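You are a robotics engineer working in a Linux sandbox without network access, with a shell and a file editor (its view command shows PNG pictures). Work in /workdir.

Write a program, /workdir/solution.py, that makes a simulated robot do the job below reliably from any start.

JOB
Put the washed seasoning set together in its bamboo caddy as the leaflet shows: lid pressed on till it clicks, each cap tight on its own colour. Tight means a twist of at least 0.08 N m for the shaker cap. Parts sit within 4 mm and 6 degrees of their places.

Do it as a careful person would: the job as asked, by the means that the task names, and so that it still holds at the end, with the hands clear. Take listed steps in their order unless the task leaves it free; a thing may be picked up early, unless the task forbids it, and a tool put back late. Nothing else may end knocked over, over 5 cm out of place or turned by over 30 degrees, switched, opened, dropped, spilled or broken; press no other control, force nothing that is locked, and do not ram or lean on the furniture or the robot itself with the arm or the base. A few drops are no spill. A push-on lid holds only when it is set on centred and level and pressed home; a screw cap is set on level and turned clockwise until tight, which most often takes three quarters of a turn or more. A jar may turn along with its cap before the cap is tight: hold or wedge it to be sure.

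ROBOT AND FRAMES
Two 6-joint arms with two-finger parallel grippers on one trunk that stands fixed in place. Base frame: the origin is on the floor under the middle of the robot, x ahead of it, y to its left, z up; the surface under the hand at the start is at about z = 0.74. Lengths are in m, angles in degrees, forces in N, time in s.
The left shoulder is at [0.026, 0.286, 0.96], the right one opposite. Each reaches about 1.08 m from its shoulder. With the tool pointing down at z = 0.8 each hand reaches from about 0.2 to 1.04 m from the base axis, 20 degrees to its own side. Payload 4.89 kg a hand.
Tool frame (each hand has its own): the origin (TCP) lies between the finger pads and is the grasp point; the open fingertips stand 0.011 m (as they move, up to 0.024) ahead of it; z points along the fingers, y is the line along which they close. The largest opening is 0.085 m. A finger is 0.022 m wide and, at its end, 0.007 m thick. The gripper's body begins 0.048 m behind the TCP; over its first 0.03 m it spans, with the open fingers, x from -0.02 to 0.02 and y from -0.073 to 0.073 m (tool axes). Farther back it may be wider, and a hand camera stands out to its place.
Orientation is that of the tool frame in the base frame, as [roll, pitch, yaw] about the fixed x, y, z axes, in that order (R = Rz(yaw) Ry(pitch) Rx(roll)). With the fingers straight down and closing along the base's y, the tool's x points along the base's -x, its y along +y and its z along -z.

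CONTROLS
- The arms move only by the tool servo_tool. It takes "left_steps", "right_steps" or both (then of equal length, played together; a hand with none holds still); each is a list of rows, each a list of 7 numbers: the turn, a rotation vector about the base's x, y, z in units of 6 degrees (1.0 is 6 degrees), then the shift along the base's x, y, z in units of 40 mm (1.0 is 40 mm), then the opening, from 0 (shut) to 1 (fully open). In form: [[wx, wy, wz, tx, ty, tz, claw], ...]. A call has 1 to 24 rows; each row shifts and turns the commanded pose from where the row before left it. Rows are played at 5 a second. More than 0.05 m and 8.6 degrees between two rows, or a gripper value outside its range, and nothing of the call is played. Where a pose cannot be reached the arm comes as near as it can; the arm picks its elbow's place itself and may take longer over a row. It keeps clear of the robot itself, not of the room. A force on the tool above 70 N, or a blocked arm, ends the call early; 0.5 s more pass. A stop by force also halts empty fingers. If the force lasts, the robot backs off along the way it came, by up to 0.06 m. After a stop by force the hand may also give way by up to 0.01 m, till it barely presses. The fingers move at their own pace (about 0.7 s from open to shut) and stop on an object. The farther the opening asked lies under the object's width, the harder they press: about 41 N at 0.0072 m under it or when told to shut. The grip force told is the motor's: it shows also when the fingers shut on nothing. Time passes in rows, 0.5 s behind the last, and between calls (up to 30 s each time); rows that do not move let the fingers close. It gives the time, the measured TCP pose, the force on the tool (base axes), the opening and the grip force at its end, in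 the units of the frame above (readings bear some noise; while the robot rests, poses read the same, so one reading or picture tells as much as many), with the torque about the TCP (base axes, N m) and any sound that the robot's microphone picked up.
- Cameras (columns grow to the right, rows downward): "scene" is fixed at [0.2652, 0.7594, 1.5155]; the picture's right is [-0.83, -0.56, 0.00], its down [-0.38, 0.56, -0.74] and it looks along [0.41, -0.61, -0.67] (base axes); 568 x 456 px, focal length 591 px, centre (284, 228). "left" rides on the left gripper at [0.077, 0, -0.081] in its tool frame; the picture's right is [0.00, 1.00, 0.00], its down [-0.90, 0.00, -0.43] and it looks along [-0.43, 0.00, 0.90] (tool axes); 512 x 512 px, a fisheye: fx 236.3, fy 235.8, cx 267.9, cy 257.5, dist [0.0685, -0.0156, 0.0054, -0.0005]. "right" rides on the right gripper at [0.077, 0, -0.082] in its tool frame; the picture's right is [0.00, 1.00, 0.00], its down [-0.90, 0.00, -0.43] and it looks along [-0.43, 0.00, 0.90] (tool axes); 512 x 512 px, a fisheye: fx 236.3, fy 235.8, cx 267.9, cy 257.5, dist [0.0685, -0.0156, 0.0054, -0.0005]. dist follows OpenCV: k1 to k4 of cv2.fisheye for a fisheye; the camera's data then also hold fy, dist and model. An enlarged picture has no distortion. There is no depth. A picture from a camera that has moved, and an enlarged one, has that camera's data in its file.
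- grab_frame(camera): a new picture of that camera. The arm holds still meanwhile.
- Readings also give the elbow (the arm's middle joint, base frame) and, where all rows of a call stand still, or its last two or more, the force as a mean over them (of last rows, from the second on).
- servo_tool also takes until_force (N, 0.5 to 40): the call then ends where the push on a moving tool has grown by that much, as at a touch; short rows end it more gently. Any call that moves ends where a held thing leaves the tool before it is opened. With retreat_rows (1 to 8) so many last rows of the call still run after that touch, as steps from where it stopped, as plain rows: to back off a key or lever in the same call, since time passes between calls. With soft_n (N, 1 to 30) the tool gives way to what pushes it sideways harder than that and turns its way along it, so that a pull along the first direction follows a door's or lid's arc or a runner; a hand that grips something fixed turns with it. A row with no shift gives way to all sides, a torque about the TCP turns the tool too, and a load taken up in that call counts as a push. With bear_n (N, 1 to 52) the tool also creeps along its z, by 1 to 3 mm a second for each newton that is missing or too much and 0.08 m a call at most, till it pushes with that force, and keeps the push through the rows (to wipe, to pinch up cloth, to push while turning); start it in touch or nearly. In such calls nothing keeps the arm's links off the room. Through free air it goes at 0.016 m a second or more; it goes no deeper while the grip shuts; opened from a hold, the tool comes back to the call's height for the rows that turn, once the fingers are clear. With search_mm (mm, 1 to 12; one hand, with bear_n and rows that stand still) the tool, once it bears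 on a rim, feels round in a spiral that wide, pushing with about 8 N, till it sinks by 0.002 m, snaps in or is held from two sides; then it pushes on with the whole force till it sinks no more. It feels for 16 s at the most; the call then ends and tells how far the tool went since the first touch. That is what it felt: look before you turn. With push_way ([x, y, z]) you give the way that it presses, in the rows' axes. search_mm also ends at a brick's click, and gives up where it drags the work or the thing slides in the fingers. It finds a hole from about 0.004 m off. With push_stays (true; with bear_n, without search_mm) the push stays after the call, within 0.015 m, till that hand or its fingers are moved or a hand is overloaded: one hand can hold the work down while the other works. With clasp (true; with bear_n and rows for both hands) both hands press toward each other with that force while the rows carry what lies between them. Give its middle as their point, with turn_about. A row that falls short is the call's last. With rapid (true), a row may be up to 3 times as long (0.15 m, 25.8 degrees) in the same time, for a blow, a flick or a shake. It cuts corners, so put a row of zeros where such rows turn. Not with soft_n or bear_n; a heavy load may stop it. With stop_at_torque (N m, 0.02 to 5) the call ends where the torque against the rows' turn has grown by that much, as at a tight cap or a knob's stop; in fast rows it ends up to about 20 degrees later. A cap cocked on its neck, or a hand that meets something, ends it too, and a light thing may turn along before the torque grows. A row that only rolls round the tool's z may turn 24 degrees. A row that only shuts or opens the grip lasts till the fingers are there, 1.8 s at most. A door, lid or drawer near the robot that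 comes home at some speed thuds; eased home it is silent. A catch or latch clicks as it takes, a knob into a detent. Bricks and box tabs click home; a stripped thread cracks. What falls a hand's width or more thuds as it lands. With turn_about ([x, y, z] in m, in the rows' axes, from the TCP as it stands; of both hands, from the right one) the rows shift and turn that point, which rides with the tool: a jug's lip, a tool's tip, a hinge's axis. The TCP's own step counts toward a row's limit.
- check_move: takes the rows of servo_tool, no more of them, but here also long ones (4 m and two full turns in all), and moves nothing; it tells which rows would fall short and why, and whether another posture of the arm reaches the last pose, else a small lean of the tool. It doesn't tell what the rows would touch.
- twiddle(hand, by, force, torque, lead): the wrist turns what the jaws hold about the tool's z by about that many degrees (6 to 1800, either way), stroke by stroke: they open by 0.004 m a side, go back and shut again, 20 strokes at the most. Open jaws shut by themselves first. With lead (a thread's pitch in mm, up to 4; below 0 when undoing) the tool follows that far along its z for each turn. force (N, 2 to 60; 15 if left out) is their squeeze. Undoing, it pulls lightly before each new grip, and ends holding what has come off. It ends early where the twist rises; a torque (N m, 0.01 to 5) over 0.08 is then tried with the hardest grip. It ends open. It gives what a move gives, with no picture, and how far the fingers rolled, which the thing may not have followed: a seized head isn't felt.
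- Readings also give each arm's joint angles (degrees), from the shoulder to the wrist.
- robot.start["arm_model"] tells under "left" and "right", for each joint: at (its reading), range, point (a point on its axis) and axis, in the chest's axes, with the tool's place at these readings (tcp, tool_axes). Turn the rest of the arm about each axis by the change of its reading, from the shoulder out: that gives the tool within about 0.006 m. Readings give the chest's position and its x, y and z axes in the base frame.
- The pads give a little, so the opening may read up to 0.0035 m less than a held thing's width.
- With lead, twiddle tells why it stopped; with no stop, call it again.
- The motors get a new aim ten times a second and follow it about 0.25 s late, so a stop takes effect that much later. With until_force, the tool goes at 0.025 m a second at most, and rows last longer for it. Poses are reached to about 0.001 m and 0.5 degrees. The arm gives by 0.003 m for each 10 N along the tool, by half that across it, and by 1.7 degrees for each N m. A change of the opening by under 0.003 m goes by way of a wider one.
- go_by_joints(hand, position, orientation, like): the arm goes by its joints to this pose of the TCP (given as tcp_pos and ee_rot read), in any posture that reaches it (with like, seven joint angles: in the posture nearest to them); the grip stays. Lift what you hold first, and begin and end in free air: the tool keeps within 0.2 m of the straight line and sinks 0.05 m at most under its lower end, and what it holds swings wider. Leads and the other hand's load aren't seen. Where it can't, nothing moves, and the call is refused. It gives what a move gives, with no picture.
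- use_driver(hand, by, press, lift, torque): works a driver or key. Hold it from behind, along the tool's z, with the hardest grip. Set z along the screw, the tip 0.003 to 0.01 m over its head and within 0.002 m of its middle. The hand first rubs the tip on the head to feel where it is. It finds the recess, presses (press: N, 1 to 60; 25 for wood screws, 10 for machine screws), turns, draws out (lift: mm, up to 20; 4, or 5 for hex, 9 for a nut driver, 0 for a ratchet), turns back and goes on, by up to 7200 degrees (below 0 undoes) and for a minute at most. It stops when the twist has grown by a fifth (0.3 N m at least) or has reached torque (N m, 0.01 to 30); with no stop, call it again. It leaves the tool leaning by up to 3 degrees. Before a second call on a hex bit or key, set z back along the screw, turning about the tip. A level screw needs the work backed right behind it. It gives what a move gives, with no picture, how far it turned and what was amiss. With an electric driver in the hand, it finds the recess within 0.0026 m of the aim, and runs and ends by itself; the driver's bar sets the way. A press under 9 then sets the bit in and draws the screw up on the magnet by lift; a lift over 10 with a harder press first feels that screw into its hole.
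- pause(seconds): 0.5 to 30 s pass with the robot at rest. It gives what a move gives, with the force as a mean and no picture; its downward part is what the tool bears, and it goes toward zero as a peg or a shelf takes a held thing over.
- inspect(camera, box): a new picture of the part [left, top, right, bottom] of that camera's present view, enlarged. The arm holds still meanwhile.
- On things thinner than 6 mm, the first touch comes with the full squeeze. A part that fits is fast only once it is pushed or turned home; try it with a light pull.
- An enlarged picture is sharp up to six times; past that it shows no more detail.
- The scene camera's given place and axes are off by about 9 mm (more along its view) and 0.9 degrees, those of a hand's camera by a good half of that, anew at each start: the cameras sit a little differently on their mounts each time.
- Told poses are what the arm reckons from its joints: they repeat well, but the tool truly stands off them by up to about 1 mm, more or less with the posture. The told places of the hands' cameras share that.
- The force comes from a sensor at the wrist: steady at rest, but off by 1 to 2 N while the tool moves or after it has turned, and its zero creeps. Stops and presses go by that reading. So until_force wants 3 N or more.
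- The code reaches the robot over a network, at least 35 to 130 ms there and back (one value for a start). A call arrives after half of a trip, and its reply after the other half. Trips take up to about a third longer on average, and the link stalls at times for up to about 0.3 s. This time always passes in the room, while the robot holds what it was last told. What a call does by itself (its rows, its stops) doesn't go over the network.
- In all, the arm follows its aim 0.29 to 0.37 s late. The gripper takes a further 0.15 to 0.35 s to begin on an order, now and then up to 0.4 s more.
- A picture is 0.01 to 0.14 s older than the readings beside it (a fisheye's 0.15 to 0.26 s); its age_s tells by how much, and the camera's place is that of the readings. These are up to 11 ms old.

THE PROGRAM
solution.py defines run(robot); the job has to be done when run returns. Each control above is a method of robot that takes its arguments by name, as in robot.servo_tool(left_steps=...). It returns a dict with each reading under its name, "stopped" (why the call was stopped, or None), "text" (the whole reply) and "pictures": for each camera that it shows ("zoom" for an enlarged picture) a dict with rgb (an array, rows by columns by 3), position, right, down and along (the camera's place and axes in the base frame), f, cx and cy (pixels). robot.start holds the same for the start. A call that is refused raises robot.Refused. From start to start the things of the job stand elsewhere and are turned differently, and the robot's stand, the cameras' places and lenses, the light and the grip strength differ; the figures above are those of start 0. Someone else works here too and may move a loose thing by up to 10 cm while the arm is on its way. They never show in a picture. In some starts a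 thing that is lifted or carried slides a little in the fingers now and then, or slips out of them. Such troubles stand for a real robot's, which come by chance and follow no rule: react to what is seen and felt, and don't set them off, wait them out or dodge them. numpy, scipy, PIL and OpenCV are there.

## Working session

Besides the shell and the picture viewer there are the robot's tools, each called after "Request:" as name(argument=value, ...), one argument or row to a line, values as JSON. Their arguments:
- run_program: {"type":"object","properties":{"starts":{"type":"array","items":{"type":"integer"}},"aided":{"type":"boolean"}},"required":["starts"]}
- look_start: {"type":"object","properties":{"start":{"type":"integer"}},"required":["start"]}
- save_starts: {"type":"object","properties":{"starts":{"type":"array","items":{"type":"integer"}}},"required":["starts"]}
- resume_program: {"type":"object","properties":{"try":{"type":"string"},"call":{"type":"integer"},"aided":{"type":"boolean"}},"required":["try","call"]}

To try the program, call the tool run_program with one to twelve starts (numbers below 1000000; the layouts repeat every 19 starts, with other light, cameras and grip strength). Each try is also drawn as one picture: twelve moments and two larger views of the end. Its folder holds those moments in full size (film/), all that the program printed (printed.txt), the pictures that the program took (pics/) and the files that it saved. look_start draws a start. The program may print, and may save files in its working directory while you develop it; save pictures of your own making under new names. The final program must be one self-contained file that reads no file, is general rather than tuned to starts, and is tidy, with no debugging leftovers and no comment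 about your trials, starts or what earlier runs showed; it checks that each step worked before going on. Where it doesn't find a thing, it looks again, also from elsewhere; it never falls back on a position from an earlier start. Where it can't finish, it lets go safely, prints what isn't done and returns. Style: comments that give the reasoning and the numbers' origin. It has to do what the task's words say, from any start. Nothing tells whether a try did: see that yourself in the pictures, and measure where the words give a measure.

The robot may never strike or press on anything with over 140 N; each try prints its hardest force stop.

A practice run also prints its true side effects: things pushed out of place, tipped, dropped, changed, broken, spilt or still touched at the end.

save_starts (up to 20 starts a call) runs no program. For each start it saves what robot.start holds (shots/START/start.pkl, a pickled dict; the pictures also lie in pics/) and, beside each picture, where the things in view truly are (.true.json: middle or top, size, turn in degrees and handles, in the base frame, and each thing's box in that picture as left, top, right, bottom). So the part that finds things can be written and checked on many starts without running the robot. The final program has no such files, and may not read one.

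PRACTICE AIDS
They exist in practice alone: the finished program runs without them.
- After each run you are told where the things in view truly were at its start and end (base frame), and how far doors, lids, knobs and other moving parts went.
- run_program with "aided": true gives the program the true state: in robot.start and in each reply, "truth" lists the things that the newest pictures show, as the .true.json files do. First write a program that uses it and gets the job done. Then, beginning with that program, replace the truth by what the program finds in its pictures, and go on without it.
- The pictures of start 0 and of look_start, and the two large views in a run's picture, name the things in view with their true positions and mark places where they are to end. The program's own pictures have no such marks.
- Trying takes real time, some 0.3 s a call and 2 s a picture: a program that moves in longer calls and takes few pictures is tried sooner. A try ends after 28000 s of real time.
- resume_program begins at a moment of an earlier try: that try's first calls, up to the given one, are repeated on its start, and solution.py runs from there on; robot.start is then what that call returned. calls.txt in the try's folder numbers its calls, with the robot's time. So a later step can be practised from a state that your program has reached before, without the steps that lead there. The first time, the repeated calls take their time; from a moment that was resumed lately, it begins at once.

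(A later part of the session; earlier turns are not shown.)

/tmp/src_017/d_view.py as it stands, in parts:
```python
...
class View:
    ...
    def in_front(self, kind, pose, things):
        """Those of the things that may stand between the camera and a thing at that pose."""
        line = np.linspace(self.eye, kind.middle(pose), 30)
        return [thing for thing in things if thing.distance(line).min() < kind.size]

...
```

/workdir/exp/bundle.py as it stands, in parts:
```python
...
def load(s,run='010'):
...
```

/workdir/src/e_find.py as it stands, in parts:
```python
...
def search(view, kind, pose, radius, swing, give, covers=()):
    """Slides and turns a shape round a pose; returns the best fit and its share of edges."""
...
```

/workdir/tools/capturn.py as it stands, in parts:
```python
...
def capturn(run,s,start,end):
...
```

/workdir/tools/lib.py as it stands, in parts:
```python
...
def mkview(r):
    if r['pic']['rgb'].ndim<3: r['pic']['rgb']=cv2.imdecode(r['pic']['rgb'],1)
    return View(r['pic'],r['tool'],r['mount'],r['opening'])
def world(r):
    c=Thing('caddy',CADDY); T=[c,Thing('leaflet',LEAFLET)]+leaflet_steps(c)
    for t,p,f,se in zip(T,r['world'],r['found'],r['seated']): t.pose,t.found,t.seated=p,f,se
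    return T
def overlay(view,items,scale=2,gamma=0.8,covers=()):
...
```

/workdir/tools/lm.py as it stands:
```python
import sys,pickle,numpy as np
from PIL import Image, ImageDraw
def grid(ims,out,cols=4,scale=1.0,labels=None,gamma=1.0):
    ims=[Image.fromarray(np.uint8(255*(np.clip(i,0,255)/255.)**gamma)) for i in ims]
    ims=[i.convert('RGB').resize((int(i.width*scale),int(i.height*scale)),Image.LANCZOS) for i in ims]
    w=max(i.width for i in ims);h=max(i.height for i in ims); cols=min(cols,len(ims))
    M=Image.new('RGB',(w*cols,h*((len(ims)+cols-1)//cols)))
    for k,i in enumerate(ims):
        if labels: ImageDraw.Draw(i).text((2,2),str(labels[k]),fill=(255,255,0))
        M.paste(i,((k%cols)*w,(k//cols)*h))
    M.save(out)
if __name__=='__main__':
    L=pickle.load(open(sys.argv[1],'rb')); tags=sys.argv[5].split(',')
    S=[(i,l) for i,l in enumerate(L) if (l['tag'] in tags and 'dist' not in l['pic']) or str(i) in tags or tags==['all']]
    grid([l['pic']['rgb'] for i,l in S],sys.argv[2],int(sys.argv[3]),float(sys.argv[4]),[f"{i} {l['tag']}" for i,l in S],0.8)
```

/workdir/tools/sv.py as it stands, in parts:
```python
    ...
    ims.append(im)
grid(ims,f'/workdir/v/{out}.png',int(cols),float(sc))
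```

Request:
run_program(
  starts=[70,71,72,73,74,75,76,77,78,79,80,81],
)

```text
start 70: the program ran to its end; ended at 994 s after 541 calls; force stops 0; side effects: none; picture: runs/025_start70/film.png
truly, at the start (base frame, m): clear tub middle [0.787, 0.264, 0.776], turned 90.0 degrees; dipper well middle [0.62, -0.031, 0.763], turned -172.0 degrees; corner cup middle [0.858, -0.14, 0.765], turned -120.0 degrees; corner cup middle [0.801, -0.443, 0.765], turned -78.0 degrees; corner cup middle [0.628, 0.056, 0.765], turned -73.0 degrees; corner cup middle [0.737, -0.228, 0.765], turned 135.0 degrees; little dipper middle [0.59, -0.153, 0.77], turned 170.0 degrees; seal frame middle [0.603, 0.278, 0.745], turned 76.0 degrees; chilli shaker middle [0.618, -0.345, 0.78], turned -73.0 degrees; cumin shaker middle [0.636, -0.095, 0.78], turned -104.0 degrees; peppercorn shaker middle [0.712, -0.385, 0.78], turned -88.0 degrees; tub lid middle [0.925, 0.47, 0.756], turned 94.0 degrees; shaker cap middle [0.722, -0.127, 0.748], turned 132.0 degrees; shaker cap middle [0.899, -0.33, 0.748], turned -103.0 degrees; shaker cap middle [0.637, -0.452, 0.748], turned -119.0 degrees; bamboo caddy middle [0.79, 0.047, 0.752], turned -90.0 degrees
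truly, at the end (base frame, m): clear tub middle [0.789, 0.085, 0.784], turned 89.0 degrees; corner cup middle [0.823, 0.052, 0.777], turned -90.0 degrees; corner cup middle [0.758, 0.119, 0.777], turned 89.0 degrees; corner cup middle [0.823, 0.118, 0.777], turned -1.0 degrees; corner cup middle [0.757, 0.052, 0.777], turned 180.0 degrees; little dipper middle [0.791, 0.084, 0.788], turned -90.0 degrees; seal frame middle [0.789, 0.085, 0.819], turned 90.0 degrees; chilli shaker middle [0.854, -0.038, 0.788], turned -90.0 degrees; cumin shaker middle [0.79, -0.038, 0.788], turned -90.0 degrees; peppercorn shaker middle [0.725, -0.037, 0.788], turned -90.0 degrees; tub lid middle [0.789, 0.085, 0.834], turned 90.0 degrees; shaker cap middle [0.854, -0.038, 0.825], turned -58.0 degrees; shaker cap middle [0.79, -0.038, 0.825], turned 92.0 degrees; shaker cap middle [0.725, -0.037, 0.825], turned 91.0 degrees
Trouble: stopped in row 10 (left hand): the held thing left the tool; the commanded pose is now the measured one.
Trouble: the yellow shaker is not where it was.
Trouble: stopped in row 9 (left hand): the held thing left the tool; the commanded pose is now the measured one.

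start 71: the program ran to its end; ended at 843 s after 472 calls; force stops 0; side effects: none; picture: runs/025_start71/film.png
truly, at the start (base frame, m): clear tub middle [0.869, 0.379, 0.776], turned 82.0 degrees; dipper well middle [0.656, 0.079, 0.763], turned -164.0 degrees; corner cup middle [0.734, -0.043, 0.765], turned 172.0 degrees; corner cup middle [0.634, -0.364, 0.765], turned -56.0 degrees; corner cup middle [0.949, -0.149, 0.765], turned -76.0 degrees; corner cup middle [0.793, -0.222, 0.765], turned 99.0 degrees; little dipper middle [0.642, 0.015, 0.77], turned 126.0 degrees; seal frame middle [0.627, 0.361, 0.745], turned -86.0 degrees; chilli shaker middle [0.636, -0.179, 0.78], turned 7.0 degrees; cumin shaker middle [0.59, -0.054, 0.78], turned 169.0 degrees; peppercorn shaker middle [0.773, -0.123, 0.78], turned -15.0 degrees; tub lid middle [0.68, 0.591, 0.756], turned -105.0 degrees; shaker cap middle [0.708, -0.118, 0.748], turned -16.0 degrees; shaker cap middle [0.602, 0.174, 0.748], turned -106.0 degrees; shaker cap middle [0.576, 0.022, 0.748], turned 175.0 degrees; bamboo caddy middle [0.79, 0.147, 0.752], turned -90.0 degrees
truly, at the end (base frame, m): clear tub middle [0.793, 0.185, 0.784], turned 90.0 degrees; corner cup middle [0.76, 0.151, 0.777], turned 179.0 degrees; corner cup middle [0.826, 0.151, 0.777], turned -91.0 degrees; seal frame middle [0.793, 0.185, 0.819], turned -90.0 degrees; chilli shaker middle [0.855, 0.062, 0.788], turned -1.0 degrees; cumin shaker middle [0.791, 0.062, 0.788], turned 179.0 degrees; peppercorn shaker middle [0.727, 0.064, 0.788], turned -1.0 degrees; tub lid middle [0.793, 0.185, 0.834], turned 180.0 degrees; shaker cap middle [0.855, 0.062, 0.825], turned 178.0 degrees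; shaker cap middle [0.791, 0.062, 0.825], turned 59.0 degrees; bamboo caddy middle [0.792, 0.148, 0.752], turned -91.0 degrees

start 72: the program ran to its end; ended at 928 s after 521 calls; force stops 0; side effects: none; picture: runs/025_start72/film.png
truly, at the start (base frame, m): clear tub middle [0.915, 0.333, 0.776], turned -14.0 degrees; dipper well middle [0.725, 0.164, 0.763], turned -163.0 degrees; corner cup middle [0.804, -0.202, 0.765], turned -176.0 degrees; corner cup middle [0.734, 0.025, 0.765], turned -23.0 degrees; corner cup middle [0.733, -0.105, 0.765], turned 73.0 degrees; corner cup middle [0.765, -0.418, 0.765], turned 156.0 degrees; little dipper middle [1.043, -0.051, 0.77], turned -61.0 degrees; seal frame middle [0.72, 0.314, 0.745], turned -97.0 degrees; chilli shaker middle [1.003, -0.308, 0.78], turned -12.0 degrees; cumin shaker middle [0.919, -0.223, 0.78], turned 21.0 degrees; peppercorn shaker middle [0.675, -0.294, 0.78], turned 132.0 degrees; tub lid middle [0.796, 0.556, 0.756], turned 26.0 degrees; shaker cap middle [0.898, -0.069, 0.748], turned 118.0 degrees; shaker cap middle [0.717, -0.215, 0.748], turned -14.0 degrees; shaker cap middle [0.788, -0.301, 0.748], turned 43.0 degrees; bamboo caddy middle [0.89, 0.097, 0.752], turned -90.0 degrees
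truly, at the end (base frame, m): clear tub middle [0.89, 0.135, 0.784], turned 0.0 degrees; dipper well middle [0.889, 0.135, 0.775], turned 180.0 degrees; corner cup middle [0.856, 0.102, 0.777], turned -180.0 degrees; corner cup middle [0.923, 0.169, 0.777], turned 0.0 degrees; corner cup middle [0.923, 0.102, 0.777], turned -90.0 degrees; corner cup middle [0.856, 0.168, 0.777], turned 90.0 degrees; little dipper middle [0.889, 0.136, 0.788], turned -90.0 degrees; seal frame middle [0.889, 0.135, 0.819], turned -90.0 degrees; chilli shaker middle [0.954, 0.012, 0.788], turned 0.0 degrees; cumin shaker middle [0.89, 0.012, 0.788], turned 90.0 degrees; peppercorn shaker middle [0.826, 0.013, 0.788], turned -180.0 degrees; tub lid middle [0.89, 0.135, 0.834], turned 0.0 degrees; shaker cap middle [0.954, 0.012, 0.825], turned -62.0 degrees; shaker cap middle [0.89, 0.012, 0.825], turned -179.0 degrees; shaker cap middle [0.826, 0.013, 0.825], turned -122.0 degrees

start 73: the program ran to its end; ended at 890 s after 509 calls; force stops 0; side effects: none; picture: runs/025_start73/film.png
truly, at the start (base frame, m): clear tub middle [0.884, 0.3, 0.776], turned 113.0 degrees; dipper well middle [0.612, -0.107, 0.763], turned -21.0 degrees; corner cup middle [0.967, -0.141, 0.765], turned -91.0 degrees; corner cup middle [0.901, -0.441, 0.765], turned 46.0 degrees; corner cup middle [0.866, -0.194, 0.765], turned 96.0 degrees; corner cup middle [0.925, -0.315, 0.765], turned -150.0 degrees; little dipper middle [0.753, -0.151, 0.77], turned -34.0 degrees; seal frame middle [0.655, 0.27, 0.745], turned -95.0 degrees; chilli shaker middle [0.789, -0.223, 0.78], turned -172.0 degrees; cumin shaker middle [0.699, -0.117, 0.78], turned -96.0 degrees; peppercorn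 shaker middle [0.776, -0.312, 0.78], turned -163.0 degrees; tub lid middle [0.749, 0.499, 0.756], turned 22.0 degrees; shaker cap middle [0.646, -0.204, 0.748], turned -34.0 degrees; shaker cap middle [0.721, -0.239, 0.748], turned 116.0 degrees; shaker cap middle [0.621, 0.151, 0.748], turned -35.0 degrees; bamboo caddy middle [0.84, 0.047, 0.752], turned -90.0 degrees
truly, at the end (base frame, m): clear tub middle [0.841, 0.086, 0.784], turned 89.0 degrees; dipper well middle [0.841, 0.087, 0.775], turned -1.0 degrees; corner cup middle [0.874, 0.119, 0.777], turned -1.0 degrees; corner cup middle [0.808, 0.119, 0.777], turned 90.0 degrees; corner cup middle [0.808, 0.054, 0.777], turned 179.0 degrees; corner cup middle [0.873, 0.053, 0.777], turned -91.0 degrees; little dipper middle [0.841, 0.085, 0.788], turned -91.0 degrees; seal frame middle [0.841, 0.086, 0.819], turned -90.0 degrees; chilli shaker middle [0.902, -0.037, 0.788], turned 180.0 degrees; cumin shaker middle [0.839, -0.037, 0.788], turned -91.0 degrees; peppercorn shaker middle [0.775, -0.036, 0.788], turned 179.0 degrees; tub lid middle [0.841, 0.086, 0.834], turned 0.0 degrees; shaker cap middle [0.902, -0.037, 0.825], turned 161.0 degrees; shaker cap middle [0.839, -0.037, 0.825], turned -50.0 degrees; shaker cap middle [0.775, -0.036, 0.825], turned 130.0 degrees

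start 74: the program ran to its end; ended at 928 s after 513 calls; force stops 0; side effects: none; picture: runs/025_start74/film.png
truly, at the start (base frame, m): clear tub middle [0.805, 0.296, 0.776], turned 79.0 degrees; dipper well middle [0.615, 0.124, 0.763], turned 105.0 degrees; corner cup middle [0.631, -0.022, 0.765], turned -83.0 degrees; corner cup middle [0.833, -0.348, 0.765], turned 116.0 degrees; corner cup middle [0.622, -0.117, 0.765], turned -165.0 degrees; corner cup middle [0.561, -0.284, 0.765], turned 17.0 degrees; little dipper middle [0.932, 0.125, 0.77], turned 165.0 degrees; seal frame middle [0.619, 0.293, 0.745], turned -79.0 degrees; chilli shaker middle [0.716, -0.403, 0.78], turned -68.0 degrees; cumin shaker middle [0.742, -0.224, 0.78], turned -122.0 degrees; peppercorn shaker middle [0.839, -0.229, 0.78], turned -89.0 degrees; tub lid middle [0.772, 0.493, 0.756], turned -146.0 degrees; shaker cap middle [0.721, -0.327, 0.748], turned -109.0 degrees; shaker cap middle [0.633, 0.055, 0.748], turned -84.0 degrees; shaker cap middle [0.537, -0.121, 0.748], turned -128.0 degrees; bamboo caddy middle [0.79, 0.047, 0.752], turned -90.0 degrees
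truly, at the end (base frame, m): clear tub middle [0.79, 0.084, 0.784], turned 90.0 degrees; corner cup middle [0.823, 0.05, 0.777], turned -90.0 degrees; corner cup middle [0.756, 0.051, 0.777], turned 180.0 degrees; corner cup middle [0.756, 0.117, 0.777], turned 90.0 degrees; corner cup middle [0.823, 0.117, 0.777], turned 0.0 degrees; seal frame middle [0.79, 0.084, 0.819], turned -90.0 degrees; chilli shaker middle [0.854, -0.037, 0.788], turned 0.0 degrees; cumin shaker middle [0.791, -0.037, 0.788], turned -90.0 degrees; peppercorn shaker middle [0.726, -0.037, 0.788], turned -91.0 degrees; tub lid middle [0.79, 0.084, 0.834], turned -180.0 degrees; shaker cap middle [0.854, -0.037, 0.825], turned 86.0 degrees; shaker cap middle [0.791, -0.037, 0.825], turned 96.0 degrees; shaker cap middle [0.726, -0.037, 0.825], turned 66.0 degrees
Trouble: the tub is not where it was.

start 75: the program ran to its end; ended at 905 s after 523 calls; force stops 0; side effects: none; picture: runs/025_start75/film.png
truly, at the start (base frame, m): clear tub middle [0.921, 0.341, 0.776], turned 178.0 degrees; dipper well middle [0.655, 0.464, 0.763], turned -100.0 degrees; corner cup middle [0.922, -0.129, 0.765], turned 108.0 degrees; corner cup middle [0.762, -0.304, 0.765], turned 12.0 degrees; corner cup middle [1.034, -0.307, 0.765], turned -161.0 degrees; corner cup middle [0.875, -0.264, 0.765], turned -25.0 degrees; little dipper middle [0.594, 0.101, 0.77], turned 28.0 degrees; seal frame middle [0.717, 0.337, 0.745], turned -87.0 degrees; chilli shaker middle [0.714, -0.078, 0.78], turned 140.0 degrees; cumin shaker middle [0.729, -0.189, 0.78], turned -178.0 degrees; peppercorn shaker middle [0.627, -0.208, 0.78], turned -129.0 degrees; tub lid middle [0.787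, 0.585, 0.756], turned -163.0 degrees; shaker cap middle [0.662, 0.017, 0.748], turned -24.0 degrees; shaker cap middle [0.795, -0.165, 0.748], turned 169.0 degrees; shaker cap middle [0.66, 0.117, 0.748], turned -94.0 degrees; bamboo caddy middle [0.84, 0.097, 0.752], turned -90.0 degrees
truly, at the end (base frame, m): clear tub middle [0.841, 0.134, 0.784], turned 179.0 degrees; corner cup middle [0.807, 0.101, 0.777], turned 179.0 degrees; corner cup middle [0.873, 0.1, 0.777], turned -91.0 degrees; corner cup middle [0.874, 0.167, 0.777], turned 0.0 degrees; corner cup middle [0.808, 0.168, 0.777], turned 90.0 degrees; seal frame middle [0.841, 0.134, 0.819], turned -90.0 degrees; chilli shaker middle [0.904, 0.012, 0.788], turned 89.0 degrees; cumin shaker middle [0.84, 0.012, 0.788], turned 179.0 degrees; peppercorn shaker middle [0.776, 0.013, 0.788], turned -91.0 degrees; tub lid middle [0.841, 0.134, 0.834], turned 180.0 degrees; shaker cap middle [0.904, 0.012, 0.825], turned 156.0 degrees; shaker cap middle [0.84, 0.012, 0.825], turned 3.0 degrees; shaker cap middle [0.776, 0.013, 0.825], turned 71.0 degrees

start 76: the program ran to its end; ended at 935 s after 523 calls; force stops 0; side effects: none; picture: runs/025_start76/film.png
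truly, at the start (base frame, m): clear tub middle [0.802, 0.28, 0.776], turned 180.0 degrees; dipper well middle [0.622, -0.039, 0.763], turned 126.0 degrees; corner cup middle [0.564, -0.121, 0.765], turned 146.0 degrees; corner cup middle [0.642, -0.469, 0.765], turned -57.0 degrees; corner cup middle [0.73, -0.144, 0.765], turned 11.0 degrees; corner cup middle [0.951, -0.285, 0.765], turned -19.0 degrees; little dipper middle [0.611, 0.061, 0.77], turned 145.0 degrees; seal frame middle [0.627, 0.257, 0.745], turned -92.0 degrees; chilli shaker middle [0.632, -0.359, 0.78], turned 163.0 degrees; cumin shaker middle [0.761, -0.319, 0.78], turned 66.0 degrees; peppercorn shaker middle [0.684, -0.23, 0.78], turned -66.0 degrees; tub lid middle [0.719, 0.482, 0.756], turned -5.0 degrees; shaker cap middle [0.586, -0.21, 0.748], turned 61.0 degrees; shaker cap middle [0.603, 0.119, 0.748], turned 46.0 degrees; shaker cap middle [0.825, -0.202, 0.748], turned 31.0 degrees; bamboo caddy middle [0.79, 0.047, 0.752], turned -90.0 degrees
truly, at the end (base frame, m): clear tub middle [0.79, 0.086, 0.784], turned 90.0 degrees; dipper well middle [0.79, 0.086, 0.775], turned 180.0 degrees; corner cup middle [0.758, 0.053, 0.777], turned 180.0 degrees; corner cup middle [0.823, 0.052, 0.777], turned -90.0 degrees; corner cup middle [0.824, 0.118, 0.777], turned 0.0 degrees; corner cup middle [0.757, 0.119, 0.777], turned 89.0 degrees; little dipper middle [0.789, 0.084, 0.788], turned -90.0 degrees; seal frame middle [0.79, 0.086, 0.819], turned -90.0 degrees; chilli shaker middle [0.854, -0.037, 0.788], turned 180.0 degrees; cumin shaker middle [0.79, -0.036, 0.788], turned 90.0 degrees; peppercorn shaker middle [0.726, -0.037, 0.788], turned -180.0 degrees; tub lid middle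 [0.79, 0.086, 0.834], turned 0.0 degrees; shaker cap middle [0.854, -0.037, 0.825], turned -104.0 degrees; shaker cap middle [0.79, -0.036, 0.825], turned -138.0 degrees; shaker cap middle [0.726, -0.037, 0.825], turned -134.0 degrees
Trouble: stopped in row 10 (left hand): the held thing left the tool; the commanded pose is now the measured one.
Trouble: stopped in row 10 (right hand): the held thing left the tool; the commanded pose is now the measured one.

start 77: the program ran to its end; ended at 957 s after 540 calls; force stops 0; side effects: none; picture: runs/025_start77/film.png
truly, at the start (base frame, m): clear tub middle [0.921, 0.353, 0.776], turned -94.0 degrees; dipper well middle [0.584, 0.167, 0.763], turned -106.0 degrees; corner cup middle [0.925, -0.094, 0.765], turned -70.0 degrees; corner cup middle [1.048, -0.206, 0.765], turned 155.0 degrees; corner cup middle [0.659, -0.27, 0.765], turned 137.0 degrees; corner cup middle [0.801, -0.179, 0.765], turned -109.0 degrees; little dipper middle [0.731, -0.069, 0.77], turned -88.0 degrees; seal frame middle [0.723, 0.334, 0.745], turned 83.0 degrees; chilli shaker middle [0.719, -0.411, 0.78], turned -102.0 degrees; cumin shaker middle [0.866, -0.304, 0.78], turned 119.0 degrees; peppercorn shaker middle [0.871, -0.397, 0.78], turned 109.0 degrees; tub lid middle [0.721, 0.521, 0.756], turned -77.0 degrees; shaker cap middle [0.636, -0.064, 0.748], turned 18.0 degrees; shaker cap middle [0.881, -0.221, 0.748], turned 5.0 degrees; shaker cap middle [0.67, 0.134, 0.748], turned -172.0 degrees; bamboo caddy middle [0.84, 0.097, 0.752], turned -90.0 degrees
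truly, at the end (base frame, m): clear tub middle [0.841, 0.136, 0.784], turned -90.0 degrees; dipper well middle [0.841, 0.136, 0.775], turned -90.0 degrees; corner cup middle [0.808, 0.102, 0.777], turned 180.0 degrees; corner cup middle [0.874, 0.169, 0.777], turned 0.0 degrees; corner cup middle [0.874, 0.102, 0.777], turned -90.0 degrees; corner cup middle [0.807, 0.169, 0.777], turned 90.0 degrees; seal frame middle [0.841, 0.136, 0.819], turned 90.0 degrees; chilli shaker middle [0.904, 0.013, 0.788], turned -90.0 degrees; cumin shaker middle [0.84, 0.013, 0.788], turned -180.0 degrees; peppercorn shaker middle [0.776, 0.013, 0.788], turned -180.0 degrees; tub lid middle [0.841, 0.136, 0.834], turned -90.0 degrees; shaker cap middle [0.904, 0.013, 0.825], turned -148.0 degrees; shaker cap middle [0.84, 0.013, 0.825], turned -160.0 degrees; shaker cap middle [0.776, 0.013, 0.825], turned -7.0 degrees
Trouble: stopped in row 3 (left hand): the held thing left the tool; the commanded pose is now the measured one.

start 78: the program ran to its end; ended at 909 s after 499 calls; force stops 0; side effects: none; picture: runs/025_start78/film.png
truly, at the start (base frame, m): clear tub middle [0.875, 0.246, 0.776], turned -95.0 degrees; dipper well middle [0.791, -0.168, 0.763], turned -68.0 degrees; corner cup middle [0.872, -0.187, 0.765], turned -108.0 degrees; corner cup middle [0.834, -0.296, 0.765], turned 114.0 degrees; corner cup middle [0.674, -0.356, 0.765], turned 12.0 degrees; corner cup middle [0.607, -0.103, 0.765], turned -40.0 degrees; little dipper middle [0.584, -0.271, 0.77], turned 178.0 degrees; seal frame middle [0.653, 0.109, 0.745], turned 91.0 degrees; chilli shaker middle [0.677, -0.486, 0.78], turned -5.0 degrees; cumin shaker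 middle [0.954, -0.428, 0.78], turned 86.0 degrees; peppercorn shaker middle [0.783, -0.377, 0.78], turned -177.0 degrees; tub lid middle [0.859, 0.448, 0.756], turned 35.0 degrees; shaker cap middle [0.689, -0.207, 0.748], turned 4.0 degrees; shaker cap middle [0.612, -0.012, 0.748], turned -124.0 degrees; shaker cap middle [0.958, -0.258, 0.748], turned -111.0 degrees; bamboo caddy middle [0.84, -0.003, 0.752], turned -90.0 degrees
truly, at the end (base frame, m): clear tub middle [0.843, 0.036, 0.784], turned -92.0 degrees; dipper well middle [0.843, 0.036, 0.775], turned -93.0 degrees; corner cup middle [0.875, 0.001, 0.777], turned -93.0 degrees; corner cup middle [0.809, 0.004, 0.777], turned 178.0 degrees; corner cup middle [0.812, 0.07, 0.777], turned 88.0 degrees; corner cup middle [0.878, 0.067, 0.777], turned -2.0 degrees; little dipper middle [0.843, 0.035, 0.788], turned -93.0 degrees; seal frame middle [0.844, 0.036, 0.819], turned 88.0 degrees; chilli shaker middle [0.903, -0.089, 0.788], turned -3.0 degrees; cumin shaker middle [0.839, -0.086, 0.788], turned 88.0 degrees; peppercorn shaker middle [0.775, -0.084, 0.788], turned 178.0 degrees; tub lid middle [0.843, 0.036, 0.834], turned -2.0 degrees; shaker cap middle [0.903, -0.089, 0.825], turned -178.0 degrees; shaker cap middle [0.839, -0.086, 0.825], turned 39.0 degrees; shaker cap middle [0.775, -0.084, 0.825], turned 81.0 degrees
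Trouble: the lid is not where it was.

start 79: the program ran to its end; ended at 946 s after 515 calls; force stops 0; side effects: none; picture: runs/025_start79/film.png
truly, at the start (base frame, m): clear tub middle [0.952, 0.296, 0.776], turned 86.0 degrees; dipper well middle [0.826, 0.238, 0.763], turned 103.0 degrees; corner cup middle [0.983, -0.22, 0.765], turned 99.0 degrees; corner cup middle [0.849, -0.237, 0.765], turned -110.0 degrees; corner cup middle [0.887, -0.474, 0.765], turned -62.0 degrees; corner cup middle [0.735, -0.176, 0.765], turned 106.0 degrees; little dipper middle [0.834, -0.127, 0.77], turned 174.0 degrees; seal frame middle [0.704, 0.268, 0.745], turned 99.0 degrees; chilli shaker middle [0.688, -0.052, 0.78], turned 24.0 degrees; cumin shaker middle [0.724, -0.345, 0.78], turned -163.0 degrees; peppercorn shaker middle [0.805, -0.364, 0.78], turned -31.0 degrees; tub lid middle [0.798, 0.477, 0.756], turned -97.0 degrees; shaker cap middle [0.881, -0.133, 0.748], turned -7.0 degrees; shaker cap middle [0.63, -0.146, 0.748], turned 166.0 degrees; shaker cap middle [0.602, -0.031, 0.748], turned 103.0 degrees; bamboo caddy middle [0.84, 0.047, 0.752], turned -90.0 degrees
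truly, at the end (base frame, m): clear tub middle [0.841, 0.085, 0.784], turned 89.0 degrees; dipper well middle [0.841, 0.085, 0.775], turned 89.0 degrees; corner cup middle [0.807, 0.117, 0.777], turned 90.0 degrees; corner cup middle [0.875, 0.118, 0.777], turned 0.0 degrees; corner cup middle [0.873, 0.052, 0.777], turned -90.0 degrees; corner cup middle [0.807, 0.052, 0.777], turned 179.0 degrees; little dipper middle [0.842, 0.085, 0.788], turned -91.0 degrees; seal frame middle [0.841, 0.085, 0.819], turned 89.0 degrees; chilli shaker middle [0.903, -0.038, 0.788], turned -1.0 degrees; cumin shaker middle [0.839, -0.038, 0.788], turned 179.0 degrees; peppercorn shaker middle [0.775, -0.037, 0.788], turned -1.0 degrees; tub lid middle [0.841, 0.085, 0.834], turned -91.0 degrees; shaker cap middle [0.903, -0.038, 0.825], turned 173.0 degrees; shaker cap middle [0.839, -0.038, 0.825], turned -16.0 degrees; shaker cap middle [0.775, -0.037, 0.825], turned -77.0 degrees

start 80: the program ran to its end; ended at 818 s after 455 calls; force stops 0; side effects: none; picture: runs/025_start80/film.png
truly, at the start (base frame, m): clear tub middle [0.863, 0.169, 0.776], turned -101.0 degrees; dipper well middle [0.859, -0.208, 0.763], turned 91.0 degrees; corner cup middle [0.856, -0.538, 0.765], turned 156.0 degrees; corner cup middle [0.652, -0.356, 0.765], turned 87.0 degrees; corner cup middle [0.778, -0.407, 0.765], turned 6.0 degrees; corner cup middle [0.948, -0.355, 0.765], turned 115.0 degrees; little dipper middle [0.86, -0.278, 0.77], turned 10.0 degrees; seal frame middle [0.648, 0.229, 0.745], turned -135.0 degrees; chilli shaker middle [0.637, -0.566, 0.78], turned -98.0 degrees; cumin shaker middle [0.651, -0.44, 0.78], turned 157.0 degrees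; peppercorn shaker middle [0.725, -0.255, 0.78], turned -135.0 degrees; tub lid middle [0.738, 0.432, 0.756], turned 77.0 degrees; shaker cap middle [0.647, -0.264, 0.748], turned -8.0 degrees; shaker cap middle [0.58, -0.459, 0.748], turned -136.0 degrees; shaker cap middle [0.93, -0.261, 0.748], turned -21.0 degrees; bamboo caddy middle [0.79, -0.053, 0.752], turned -90.0 degrees
truly, at the end (base frame, m): clear tub middle [0.789, -0.015, 0.784], turned -90.0 degrees; dipper well middle [0.79, -0.015, 0.775], turned 90.0 degrees; corner cup middle [0.823, -0.048, 0.777], turned -90.0 degrees; corner cup middle [0.757, -0.049, 0.777], turned -180.0 degrees; corner cup middle [0.823, 0.017, 0.777], turned 0.0 degrees; corner cup middle [0.756, 0.019, 0.777], turned 90.0 degrees; little dipper middle [0.79, -0.015, 0.788], turned -90.0 degrees; seal frame middle [0.789, -0.015, 0.819], turned -180.0 degrees; chilli shaker middle [0.854, -0.137, 0.788], turned -90.0 degrees; cumin shaker middle [0.791, -0.138, 0.788], turned 180.0 degrees; peppercorn shaker middle [0.727, -0.137, 0.788], turned -90.0 degrees; tub lid middle [0.789, -0.015, 0.834], turned 0.0 degrees; shaker cap middle [0.854, -0.137, 0.825], turned -174.0 degrees; shaker cap middle [0.791, -0.138, 0.825], turned 74.0 degrees; shaker cap middle [0.727, -0.137, 0.825], turned 174.0 degrees

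start 81: the program ran to its end; ended at 826 s after 464 calls; force stops 0; side effects: none; picture: runs/025_start81/film.png
truly, at the start (base frame, m): clear tub middle [0.845, 0.407, 0.776], turned -177.0 degrees; dipper well middle [0.638, 0.142, 0.763], turned -79.0 degrees; corner cup middle [0.724, -0.144, 0.765], turned -83.0 degrees; corner cup middle [0.918, -0.184, 0.765], turned 37.0 degrees; corner cup middle [0.785, -0.041, 0.765], turned -16.0 degrees; corner cup middle [0.814, -0.179, 0.765], turned 171.0 degrees; little dipper middle [0.669, -0.013, 0.77], turned -126.0 degrees; seal frame middle [0.638, 0.384, 0.745], turned -15.0 degrees; chilli shaker middle [0.614, -0.311, 0.78], turned -159.0 degrees; cumin shaker middle [0.909, -0.317, 0.78], turned -170.0 degrees; peppercorn shaker middle [0.923, -0.066, 0.78], turned 149.0 degrees; tub lid middle [0.746, 0.632, 0.756], turned 102.0 degrees; shaker cap middle [0.726, -0.232, 0.748], turned 68.0 degrees; shaker cap middle [0.806, -0.393, 0.748], turned 17.0 degrees; shaker cap middle [0.578, -0.103, 0.748], turned -84.0 degrees; bamboo caddy middle [0.79, 0.147, 0.752], turned -90.0 degrees
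truly, at the end (base frame, m): clear tub middle [0.792, 0.185, 0.784], turned 179.0 degrees; corner cup middle [0.825, 0.151, 0.777], turned -91.0 degrees; corner cup middle [0.758, 0.152, 0.777], turned 179.0 degrees; seal frame middle [0.792, 0.186, 0.819], turned -1.0 degrees; chilli shaker middle [0.854, 0.062, 0.788], turned -92.0 degrees; cumin shaker middle [0.79, 0.063, 0.788], turned 178.0 degrees; peppercorn shaker middle [0.726, 0.064, 0.788], turned 178.0 degrees; tub lid middle [0.792, 0.185, 0.834], turned 89.0 degrees; shaker cap middle [0.854, 0.062, 0.825], turned -99.0 degrees; shaker cap middle [0.79, 0.063, 0.825], turned -136.0 degrees; shaker cap middle [0.726, 0.064, 0.825], turned 109.0 degrees; bamboo caddy middle [0.791, 0.148, 0.752], turned -91.0 degrees
```

```bash
cd /workdir; export OMP_NUM_THREADS=1 OPENBLAS_NUM_THREADS=1; python3 tools/sum.py 025 | cut -c1-330; cat tools/capturn.py; python3 - <<'EOF'
exec(open('/workdir/tools/capturn.py').read())
capturn('019',62,(68,17,-84),(-76,-135,109))
capturn('025',81,(68,17,-84),(-99,-136,109))
capturn('025',78,(4,-124,-111),(-178,39,81))
EOF
grep -A40 "PLAN red cap.*True" runs/025_start78/log.txt | cut -c1-130 | tail -24
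```

```text
025_start70 turns 543.7 543.8 544.2 | 119:T(row 10 (left hand): the held thing left the tool) | REC tub [0.788 0.277 0.776] 0.0 | v54 near yellow shaker 0.04 F [-0.2 1. 0. -0. -0. -0. ] | 154:T(the yellow shaker is not where it was) | REC yellow shaker [ 0.551 -0.084  0.78 ] 0.0 | 291:T(row 9 (left hand): the held thing left the
025_start71 turns 543.5 543.2 543.7 | 
025_start72 turns 543.6 553.1 551.6 | v61 held corner cup 0.96 [-0.2 -0.1 3.4 -0. -0.7 -0.2]
025_start73 turns 543.0 543.9 544.7 | 360:down 1 True
025_start74 turns 544.7 544.8 544.6 | v45 meas tub 0.09 [ 0.1 -0.3 0. -0. 0. 3.2] | 113:T(the tub is not where it was) | REC tub [0.883 0.295 0.776] 0.0 | v62 held corner cup 0.95 [-0.3 0.4 2.7 0. -0.6 0.1] | v81 held seal frame 0.92 [-0.1 0.4 3.7 -0.3 0.2 -0.1]
025_start75 turns 543.4 543.9 543.3 | v40 held tub 0.90 [ 0.1 0.3 4. -0.2 0.1 -0.1] | v48 held corner cup 0.95 [-0.1 0.8 3.3 -0.1 -0.9 -0.2] | v52 held corner cup 0.95 [-0.8 1. 5.8 -0.2 1.4 -0.2] | v59 held corner cup 0.70 [-1. 0.1 5.9 -0.1 0.1 -0.4] | v60 held corner cup 0.77 [-2.7 0.1 5.2 -0.2 -1.9 -0.5] | v61 held corner cup 
025_start76 turns 543.1 542.6 544.9 | 99:T(row 10 (left hand): the held thing left the tool) | REC tub [0.817 0.344 0.782] 4.9 | v43 held tub 0.19 [ 0.6 0.1 0.4 -0.2 0.4 -0. ] | v44 held tub 0.78 [-1.4 -5.1 27.5 2.8 -0.2 0. ] | v46 held tub 0.59 [ 0.2 0.7 -3.9 -0.3 0. 0.1] | v47 held tub 0.80 [ 0.2 2.4 -3.5 -0.7 0. 0.1] | v54 he
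025_start77 turns 543.4 543.8 546.3 | v59 held corner cup 0.72 [-1.9 -2.6 4.8 1.7 0.1 0.6] | 222:T(row 3 (left hand): the held thing left the tool) | REC corner cup [0.619 0.047 0.765] 0.0 | v91 held green shaker 0.79 [-0. 0.5 2.6 0.1 0.2 0. ] | v93 held green shaker 0.73 [-0.2 -0.1 -3.5 0.1 0.2 -0.1] | v94 held green shaker 0.7
025_start78 turns 543.7 543.8 544.7 | v59 held corner cup 0.67 [-0.3 1.3 0.4 -1.1 0.3 0.2] | v61 meas corner cup 0.65 [-0.4 0.4 -0.1 -0.1 0.3 -0.1] | v72 meas tub 0.59 [-1.6 -0.9 -0. -0. 0. 0.2] | v82 meas lid 0.02 [-1. 0.2 -0. -0. -0. 0. ] | 271:T(the lid is not where it was) | REC lid [0.888 0.495 0.756] 0.0 | v94 meas yellow 
025_start79 turns 543.0 542.7 544.4 | 363:down 1 True
025_start80 turns 544.0 544.9 553.8 | 163:down 1 True
025_start81 turns 544.7 543.2 542.8 | 
exec(open('/workdir/tools/lib.py').read())
def capturn(run,s,start,end):
    R=pickle.load(open(f'/workdir/runs/{run}_start{s}/views.pkl','rb')); out=[]
    for c,a,b in zip(('red','yellow','green'),start,end):
        h=[i for i,r in enumerate(R) if r['tag']=='held' and r['name']==c+' cap'][-1]
        m=[i for i,r in enumerate(R[:h]) if r['tag']=='meas' and r['name']==c+' cap'][-1]
        d=yaw_of(R[h]['tool']@inverse(R[m]['tool']))
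        out.append((c,round(360+(a+d-b)%360)))
    print(run,s,out[::-1])
019 62 [('green', 543), ('yellow', 542), ('red', 517)]
025 81 [('green', 542), ('yellow', 543), ('red', 542)]
025 78 [('green', 542), ('yellow', 542), ('red', 542)]
[472 860s] regrip [ 1.   0.6 -3. ] [-4.   0.8 -0.6] -0.06
[473 864s] screw 435.0 [-1.2  0.7 -3.7] [5.1 0.9 0.6] 0.08 36.8 False
[474 867s] screw 510.0 [-0.6  2.9 -4.5] [5.2 1.5 3.2] 0.01 36.8 False
[475 868s] screw 509.0 [-0.7  2.8 -4.5] [0.3 0.6 2.4] -0.02 36.8 False
[476 872s] screw 531.5 [-0.8  2.9 -4.6] [4.1 0.5 1.2] 0.11 36.8 False
[479 880s]   open [ 0.  -0.4 -5.7] 4.0
[481 884s] regrip [ 0.8  0.1 -3.4] [-8.3  0.8 -0.9] -0.14
[482 885s] screw 530.5 [ 0.9  0.  -3.4] [ 0.  -0.2  0.1] -0.01 36.4 False
[483 890s]    ! servo_tool ['stopped in row 13 (right hand): the torque grew by the amount asked; the commanded pose is now the me
[483 890s] screw 544.0 [ 0.7  0.4 -3.3] [0.5 0.1 0.1] 0.01 36.4 True
[484 891s] screw 543.0 [ 0.8  0.4 -3.3] [ 0.1 -0.4 -0.2] -0.02 36.4 False
[485 892s]    ! servo_tool ['stopped in row 4 (right hand): the torque grew by the amount asked; the commanded pose is now the mea
[485 892s] screw 544.7 [ 0.5  0.2 -3.4] [ 0.1 -0.7  0.1] -0.01 36.4 True
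[490 897s]   v113 meas red cap 1.00  [-0.1 -0.3  0.3 -0.1  0.   0.3]
[493 902s]   v114 meas caddy 0.63  [ 3.3  0.7  0.1 -0.   0.  -2.4]
[494 902s]   v115 meas lid 0.80  [-0.4  0.4  0.1 -0.1 -0.1  0.1]
[494 902s] review lid [-0.1  0.9  0.1 -0.1 -0.1  0.2]
[495 902s]   v116 meas green cap 0.90  [ 1.7 -1.1  0.  -0.2  0.1  0. ]
[495 902s] review green cap [ 0.2  0.2  0.  -0.2  0.1  0. ]
[496 902s]   v117 meas yellow cap 0.99  [ 1.3 -0.1 -0.2 -0.2 -0.2 -0.1]
[496 902s] review yellow cap [ 0.3  0.4 -0.2 -0.2 -0.2 -0. ]
[497 902s]   v118 meas red cap 1.00  [ 0.9  0.8  0.   0.  -0.   0.1]
[497 902s] review red cap [ 0.4  0.1  0.   0.  -0.  -0. ]
[499 909s] END real 1341 cpu 78
```

```bash
cd /workdir; grep -A60 "PLAN red cap" runs/019_start62/log.txt | cut -c1-140 | grep -v "seek\|hues" | head -50; echo; grep -A30 "PLAN red cap.*True" runs/025_start80/log.txt | cut -c1-130 | grep -v '!'| head -24
```

```text
[428 764s] PLAN red cap left 5 37 True 11
[435 783s]   v101 meas red cap 1.00  [-0.5  3.2  0.2  0.  -0.  -0.9]
[438 788s] grip 36.5 37.7 [ 0.   0.  -0.5]
[440 793s]    ! servo_tool ['heard: thud', 'stopped in row 16 (left hand): the held thing left the tool; the commanded pose is now the measu
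[440 793s] TROUBLE stopped in row 16 (left hand): the held thing left the tool; the commanded pose is now the measured one
[448 809s]   v102 wide caddy 0.00 F ([0.0, 0.0, 0.0], 0)
[454 813s] RECOVERED red cap [ 0.762 -0.035  0.748] 0.0
[454 813s] PLAN red cap left 0 37 True 6
[460 832s]   v105 meas red cap 1.00  [ 0.8  2.1  0.2  0.  -0.   0.8]
[463 837s] grip 36.9 38.2 [-0.6 -0.4 -0.8]
[467 844s]   v106 held red cap 0.96  [-0.2  0.8 -0.4  0.1 -0.1  0. ]
[468 844s]   v107 meas red shaker 0.94  [ 0.3  1.2  0.   0.   0.  -0.1]
[470 847s] down 0 True [ 0.6 -0.3  4.6 -0.1 -0.2 -0. ] [-0.5  0.3  0.7]
[470 847s] slid -0.7
[471 850s] screw 90.0 [-0.9  0.6 -0.6] [-2.1 -0.9  2.1] 0.07 36.9 False
[472 853s] screw 157.5 [-0.9  1.3 -1.1] [-2.7 -1.6  2.6] 0.02 36.9 False
[475 864s]   open [ 0.4  1.4 -2.5] 1.2
[477 867s] regrip [ 0.3  1.3 -1.3] [ 3.6 -1.6  1.4] -0.13
[478 870s] screw 247.5 [-0.2  0.9 -2. ] [-1.5  0.  -0.7] 0.04 36.9 False
[479 874s] screw 337.5 [-0.6  0.7 -2.8] [-1.7  1.   2.6] 0.08 36.9 False
[480 877s] screw 427.5 [-0.9  0.9 -3.5] [-0.6  0.5  2.6] 0.06 36.9 False
[481 880s] screw 487.5 [-0.6  0.8 -4. ] [0.  0.1 3.9] 0.04 36.9 False
[484 892s]   open [ 0.   1.7 -5.6] 3.7
[486 895s] regrip [-0.5  0.6 -3.5] [ 4.3 -1.6  1.7] -0.15
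[487 896s] screw 510.0 [-0.2  0.5 -3.7] [-0.4 -0.3  2.2] 0.01 36.5 False
[488 898s] screw 509.0 [ 0.1  0.8 -3.6] [-1.4 -1.1  2.1] 0.01 36.5 False
[489 905s] screw 539.0 [-0.3  0.7 -3.9] [-0.7 -0.3 -0.6] 0.17 36.5 False
[490 906s] screw 538.0 [-0.3  0.6 -3.9] [-0.1 -0.2  0. ] -0.02 36.5 False
[491 908s]    ! servo_tool ['stopped in row 7 (left hand): the torque grew by the amount asked; the commanded pose is now the measured one']
[491 908s] screw 543.6 [-0.3  0.8 -3.9] [ 0.2 -0.8 -0.5] 0.0 36.5 True
[492 909s] screw 542.6 [-0.2  0.7 -3.9] [-0.2  0.   0. ] -0.02 36.5 False
[493 910s]    ! servo_tool ['stopped in row 4 (left hand): the torque grew by the amount asked; the commanded pose is now the measured one']
[493 910s] screw 544.1 [-0.5  0.7 -3.9] [ 0.1 -0.3  0.3] 0.01 36.5 True
[498 916s]   v108 meas red cap 1.00  [-0.  -0.2  0.1 -0.1  0.1 -0.1]
[502 924s]   v109 meas caddy 0.89  [ 1.8  1.6  0.  -0.  -0.  -1.4]
[503 924s]   v110 meas lid 0.88  [-0.3 -1.2 -0.1 -0.  -0.1  0.2]
[503 924s] review lid [ 1.  -1.1 -0.1 -0.  -0.1  0.2]
[504 924s]   v111 meas green cap 0.95  [ 0.7 -1.8  0.  -0.   0.   0. ]
[504 924s] review green cap [ 0.  -1.2  0.  -0.   0.   0. ]
[505 924s]   v112 meas yellow cap 1.00  [ 0.7 -0.4 -0.  -0.1  0.   0.2]
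[505 924s] review yellow cap [ 0.3 -1.1 -0.  -0.1  0.  -0. ]
[506 924s]   v113 meas red cap 1.00  [ 0.8 -0.8 -0.1 -0.  -0.1 -0.2]
[506 924s] review red cap [ 0.5 -1.  -0.1 -0.  -0.1 -0. ]
[508 930s] END real 1322 cpu 75

[403 710s] PLAN red cap right 0 37 True 6
[408 720s]   v97 meas red cap 1.00  [1.7 1.6 0.2 0.  0.  0.3]
[411 726s] grip 36.4 19.9 [ 0.4 -0.2  0. ]
[415 733s]   v98 held red cap 1.00  [-0.1  1.2 -0.4  0.1 -0.1 -0. ]
[416 733s]   v99 meas red shaker 0.96  [ 0.6  0.2  0.1 -0.   0.  -0.1]
[418 736s] down 0 True [-0.2  0.9  4.7 -0.  -0.2  0.2] [0.4 0.3 1.3]
[418 736s] slid 0.3
[419 739s] screw 90.0 [ 0.2  0.2 -0.7] [ 1.1 -3.8  8.8] -0.16 36.4 False
[420 742s] screw 165.0 [ 0.1  0.7 -1.4] [-1.  -3.7  6.3] -0.1 36.4 False
[423 754s]   open [ 1.3  0.6 -3.1] 1.2
[425 757s] regrip [ 0.7  1.8 -0.7] [  1.6   4.4 -14.6] 0.36
[426 761s] screw 255.0 [ 1.  -0.1 -1.8] [-0.3 -1.5  5.6] -0.04 36.9 False
[427 764s] screw 345.0 [-0.3  0.  -2.7] [-0.9 -2.4  8.7] -0.17 36.9 False
[428 767s] screw 435.0 [-0.3  0.8 -3.4] [ 0.  -2.7  8.5] -0.13 36.9 False
[429 769s] screw 487.5 [ 0.4  1.1 -3.6] [ 2.  -1.6  7.5] -0.05 36.9 False
[432 782s]   open [ 0.8  1.5 -5.5] 3.7
[434 784s] regrip [ 0.9  1.1 -2.9] [  2.3   5.7 -12.8] 0.43
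[435 786s] screw 510.0 [ 0.8  0.7 -3.1] [-0.3 -0.8  3.6] -0.03 36.9 False
[436 787s] screw 509.0 [ 0.7  0.5 -3.2] [-0.2 -0.4  2.7] -0.02 36.9 False
[437 794s] screw 539.0 [ 0.6  0.5 -3.3] [ 0.  -1.9  0.4] 0.13 36.9 False
[438 795s] screw 538.0 [ 0.6  0.4 -3.3] [-0.2 -0.2  0.4] -0.02 36.9 False
[439 800s] screw 552.6 [ 0.4  0.7 -3.4] [ 0.4 -0.9  0.9] -0.02 36.4 True
[440 801s] screw 551.6 [ 0.5  0.7 -3.4] [0.2 0.6 0.1] 0.0 36.4 False
[441 802s] screw 553.8 [ 0.3  0.3 -3.4] [ 0.7 -0.3 -0.5] 0.0 36.4 True
```

```bash
cd /workdir; cat > tools/margins.py <<'EOF'
import re,glob,collections,sys
st=collections.defaultdict(list)
for f in sorted(glob.glob('runs/*/log.txt')):
    run=f.split('/')[1].replace('_start',':')
    if run[:3]<sys.argv[1]: continue
    L=open(f).read().split('\n'); held=None
    for i,l in enumerate(L):
        m=re.search(r' v(\d+) (leaf|cal|meas|held) (.*?) (\d\.\d\d) ',l)
        if m:
            n=re.sub('green |yellow |red ','',m[3]); tag=m[2]
            if tag=='held' and ' held ' in L[i+1]: continue
            if tag=='meas': tag='base' if ' held ' in L[i-1] else 'take' if 'PLAN' in L[i-1] or 'near' in L[i-1] else 'rest'
            if float(m[4])>0.3: st[tag,n].append((float(m[4]),run+':'+m[1]))
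        m=re.search(r'mount \w+ \[.*?\] ([\d.]+)',l)
        if m: st['miss',''].append((-float(m[1]),run))
for k,v in sorted(st.items()):
    v.sort(); print(*k,len(v),'med',v[len(v)//2][0],' '.join(f'{a}@{b}' for a,b in v[:4]))
EOF
python3 tools/margins.py 017
```

```text
base caddy 140 med 0.97 0.78@017:920:123 0.78@019:63:88 0.78@019:65:101 0.8@025:76:45
base corner cup 2 med 0.93 0.88@019:67:64 0.93@019:62:56
base dipper well 36 med 0.84 0.59@017:919:86 0.7@017:921:76 0.74@017:928:79 0.74@025:76:71
base seal frame 36 med 0.89 0.78@019:67:83 0.79@025:74:86 0.81@025:71:77 0.81@025:78:88
base shaker 106 med 0.95 0.8@025:72:104 0.82@025:77:96 0.84@017:920:142 0.84@017:927:127
base tub 218 med 0.89 0.59@025:78:72 0.61@019:59:69 0.72@025:78:68 0.73@017:925:70
cal caddy 592 med 0.96 0.9@019:64:3 0.9@019:68:27 0.9@025:81:28 0.91@017:926:30
held cap 118 med 0.97 0.8@019:68:97 0.82@017:918:107 0.84@019:69:96 0.86@017:922:103
held corner cup 183 med 0.91 0.65@019:67:63 0.67@025:78:59 0.69@017:927:49 0.69@025:77:60
held dipper 48 med 0.9 0.78@019:67:73 0.78@025:75:73 0.81@017:923:79 0.83@025:74:74
held dipper well 59 med 0.92 0.86@019:67:43 0.88@019:64:52 0.89@017:922:44 0.89@019:64:55
held lid 39 med 0.82 0.62@017:928:91 0.64@017:928:88 0.65@017:928:94 0.75@017:925:88
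held seal frame 36 med 0.95 0.83@019:64:88 0.83@025:81:68 0.91@017:921:79 0.92@017:929:82
held shaker 120 med 0.95 0.74@025:77:95 0.75@019:63:87 0.78@019:59:92 0.78@019:68:85
held tub 37 med 0.86 0.76@017:928:43 0.77@019:67:39 0.78@017:925:41 0.78@025:76:44
leaf leaflet 37 med 0.98 0.81@017:928:10 0.84@017:929:10 0.92@025:73:10 0.94@017:918:10
miss  74 med -0.51 -0.93@019:64 -0.92@019:60 -0.9@017:921 -0.9@017:922
rest caddy 37 med 0.92 0.63@025:78:114 0.78@019:59:111 0.82@017:922:117 0.85@019:66:107
rest cap 210 med 1.0 0.89@025:76:114 0.89@025:79:109 0.9@025:78:116 0.91@017:922:122
rest corner cup 169 med 0.92 0.65@025:78:61 0.74@017:920:75 0.8@025:72:51 0.81@017:922:50
rest dipper 43 med 0.91 0.77@017:919:92 0.78@017:923:80 0.82@019:67:75 0.84@025:81:66
rest dipper well 37 med 0.93 0.91@019:58:49 0.91@019:64:65 0.91@025:76:52 0.91@025:80:47
rest lid 71 med 0.9 0.8@025:78:115 0.85@017:923:96 0.85@019:59:112 0.85@025:77:89
rest seal frame 36 med 0.84 0.83@017:918:78 0.83@017:919:98 0.83@017:921:81 0.83@017:922:81
rest shaker 116 med 0.95 0.74@019:63:89 0.75@019:68:87 0.75@019:68:95 0.77@019:59:94
rest tub 36 med 0.8 0.66@019:67:41 0.73@025:81:42 0.75@025:71:41 0.76@019:61:45
take cap 118 med 1.0 0.96@017:922:102 0.96@025:74:101 0.97@025:72:102 0.99@017:920:140
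take corner cup 183 med 0.94 0.72@025:78:56 0.75@025:77:57 0.78@025:79:50 0.79@017:928:55
take dipper 52 med 0.94 0.88@025:79:68 0.89@019:61:66 0.9@017:927:75 0.91@017:924:79
take dipper well 40 med 0.99 0.85@019:67:42 0.89@025:72:42 0.92@017:922:43 0.93@019:63:43
take lid 57 med 0.95 0.78@019:67:90 0.8@019:67:94 0.81@019:67:96 0.83@019:67:91
take seal frame 41 med 0.86 0.82@017:928:81 0.84@017:918:75 0.84@017:929:77 0.84@017:929:81
take shaker 128 med 0.94 0.59@019:63:84 0.64@017:918:95 0.65@025:78:94 0.7@019:59:91
take tub 40 med 0.8 0.67@019:67:38 0.72@025:71:38 0.73@019:61:42 0.74@025:72:38
```

```bash
cd /workdir; export OMP_NUM_THREADS=1 OPENBLAS_NUM_THREADS=1; cat > tools/mv.py <<'EOF'
exec(open('/workdir/tools/lib.py').read())
out,cols,size=sys.argv[1],int(sys.argv[2]),int(sys.argv[3]); ims=[]
for a in sys.argv[4:]:
    run,s,i=a.split(':'); r=pickle.load(open(f'/workdir/runs/{run}_start{s}/views.pkl','rb'))[int(i)]
    v=mkview(r); T=world(r); th=T[r['index']]
    cov=v.in_front(th.kind,r['pose'],[t for t in T if t.found and t is not th]) if r['tag']!='held' else ()
    im=overlay(v,[(th.kind.shape,r['pose'],(255,0,255))],scale=size/v.rgb.shape[0],covers=cov)
    im=cv2.resize(im,(size,size)); cv2.putText(im,f"{a} {r['share']:.2f}",(5,20),0,0.6,(255,255,0),1); ims.append(im)
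while len(ims)%cols: ims.append(ims[0]*0)
cv2.imwrite(f'/workdir/v/{out}.png',np.vstack([np.hstack(ims[i:i+cols]) for i in range(0,len(ims),cols)])[...,::-1])
EOF
python3 tools/mv.py low 3 560 019:63:84 025:78:94 025:78:72 025:78:114 019:67:38 025:78:61
```

```text
(no output)
```

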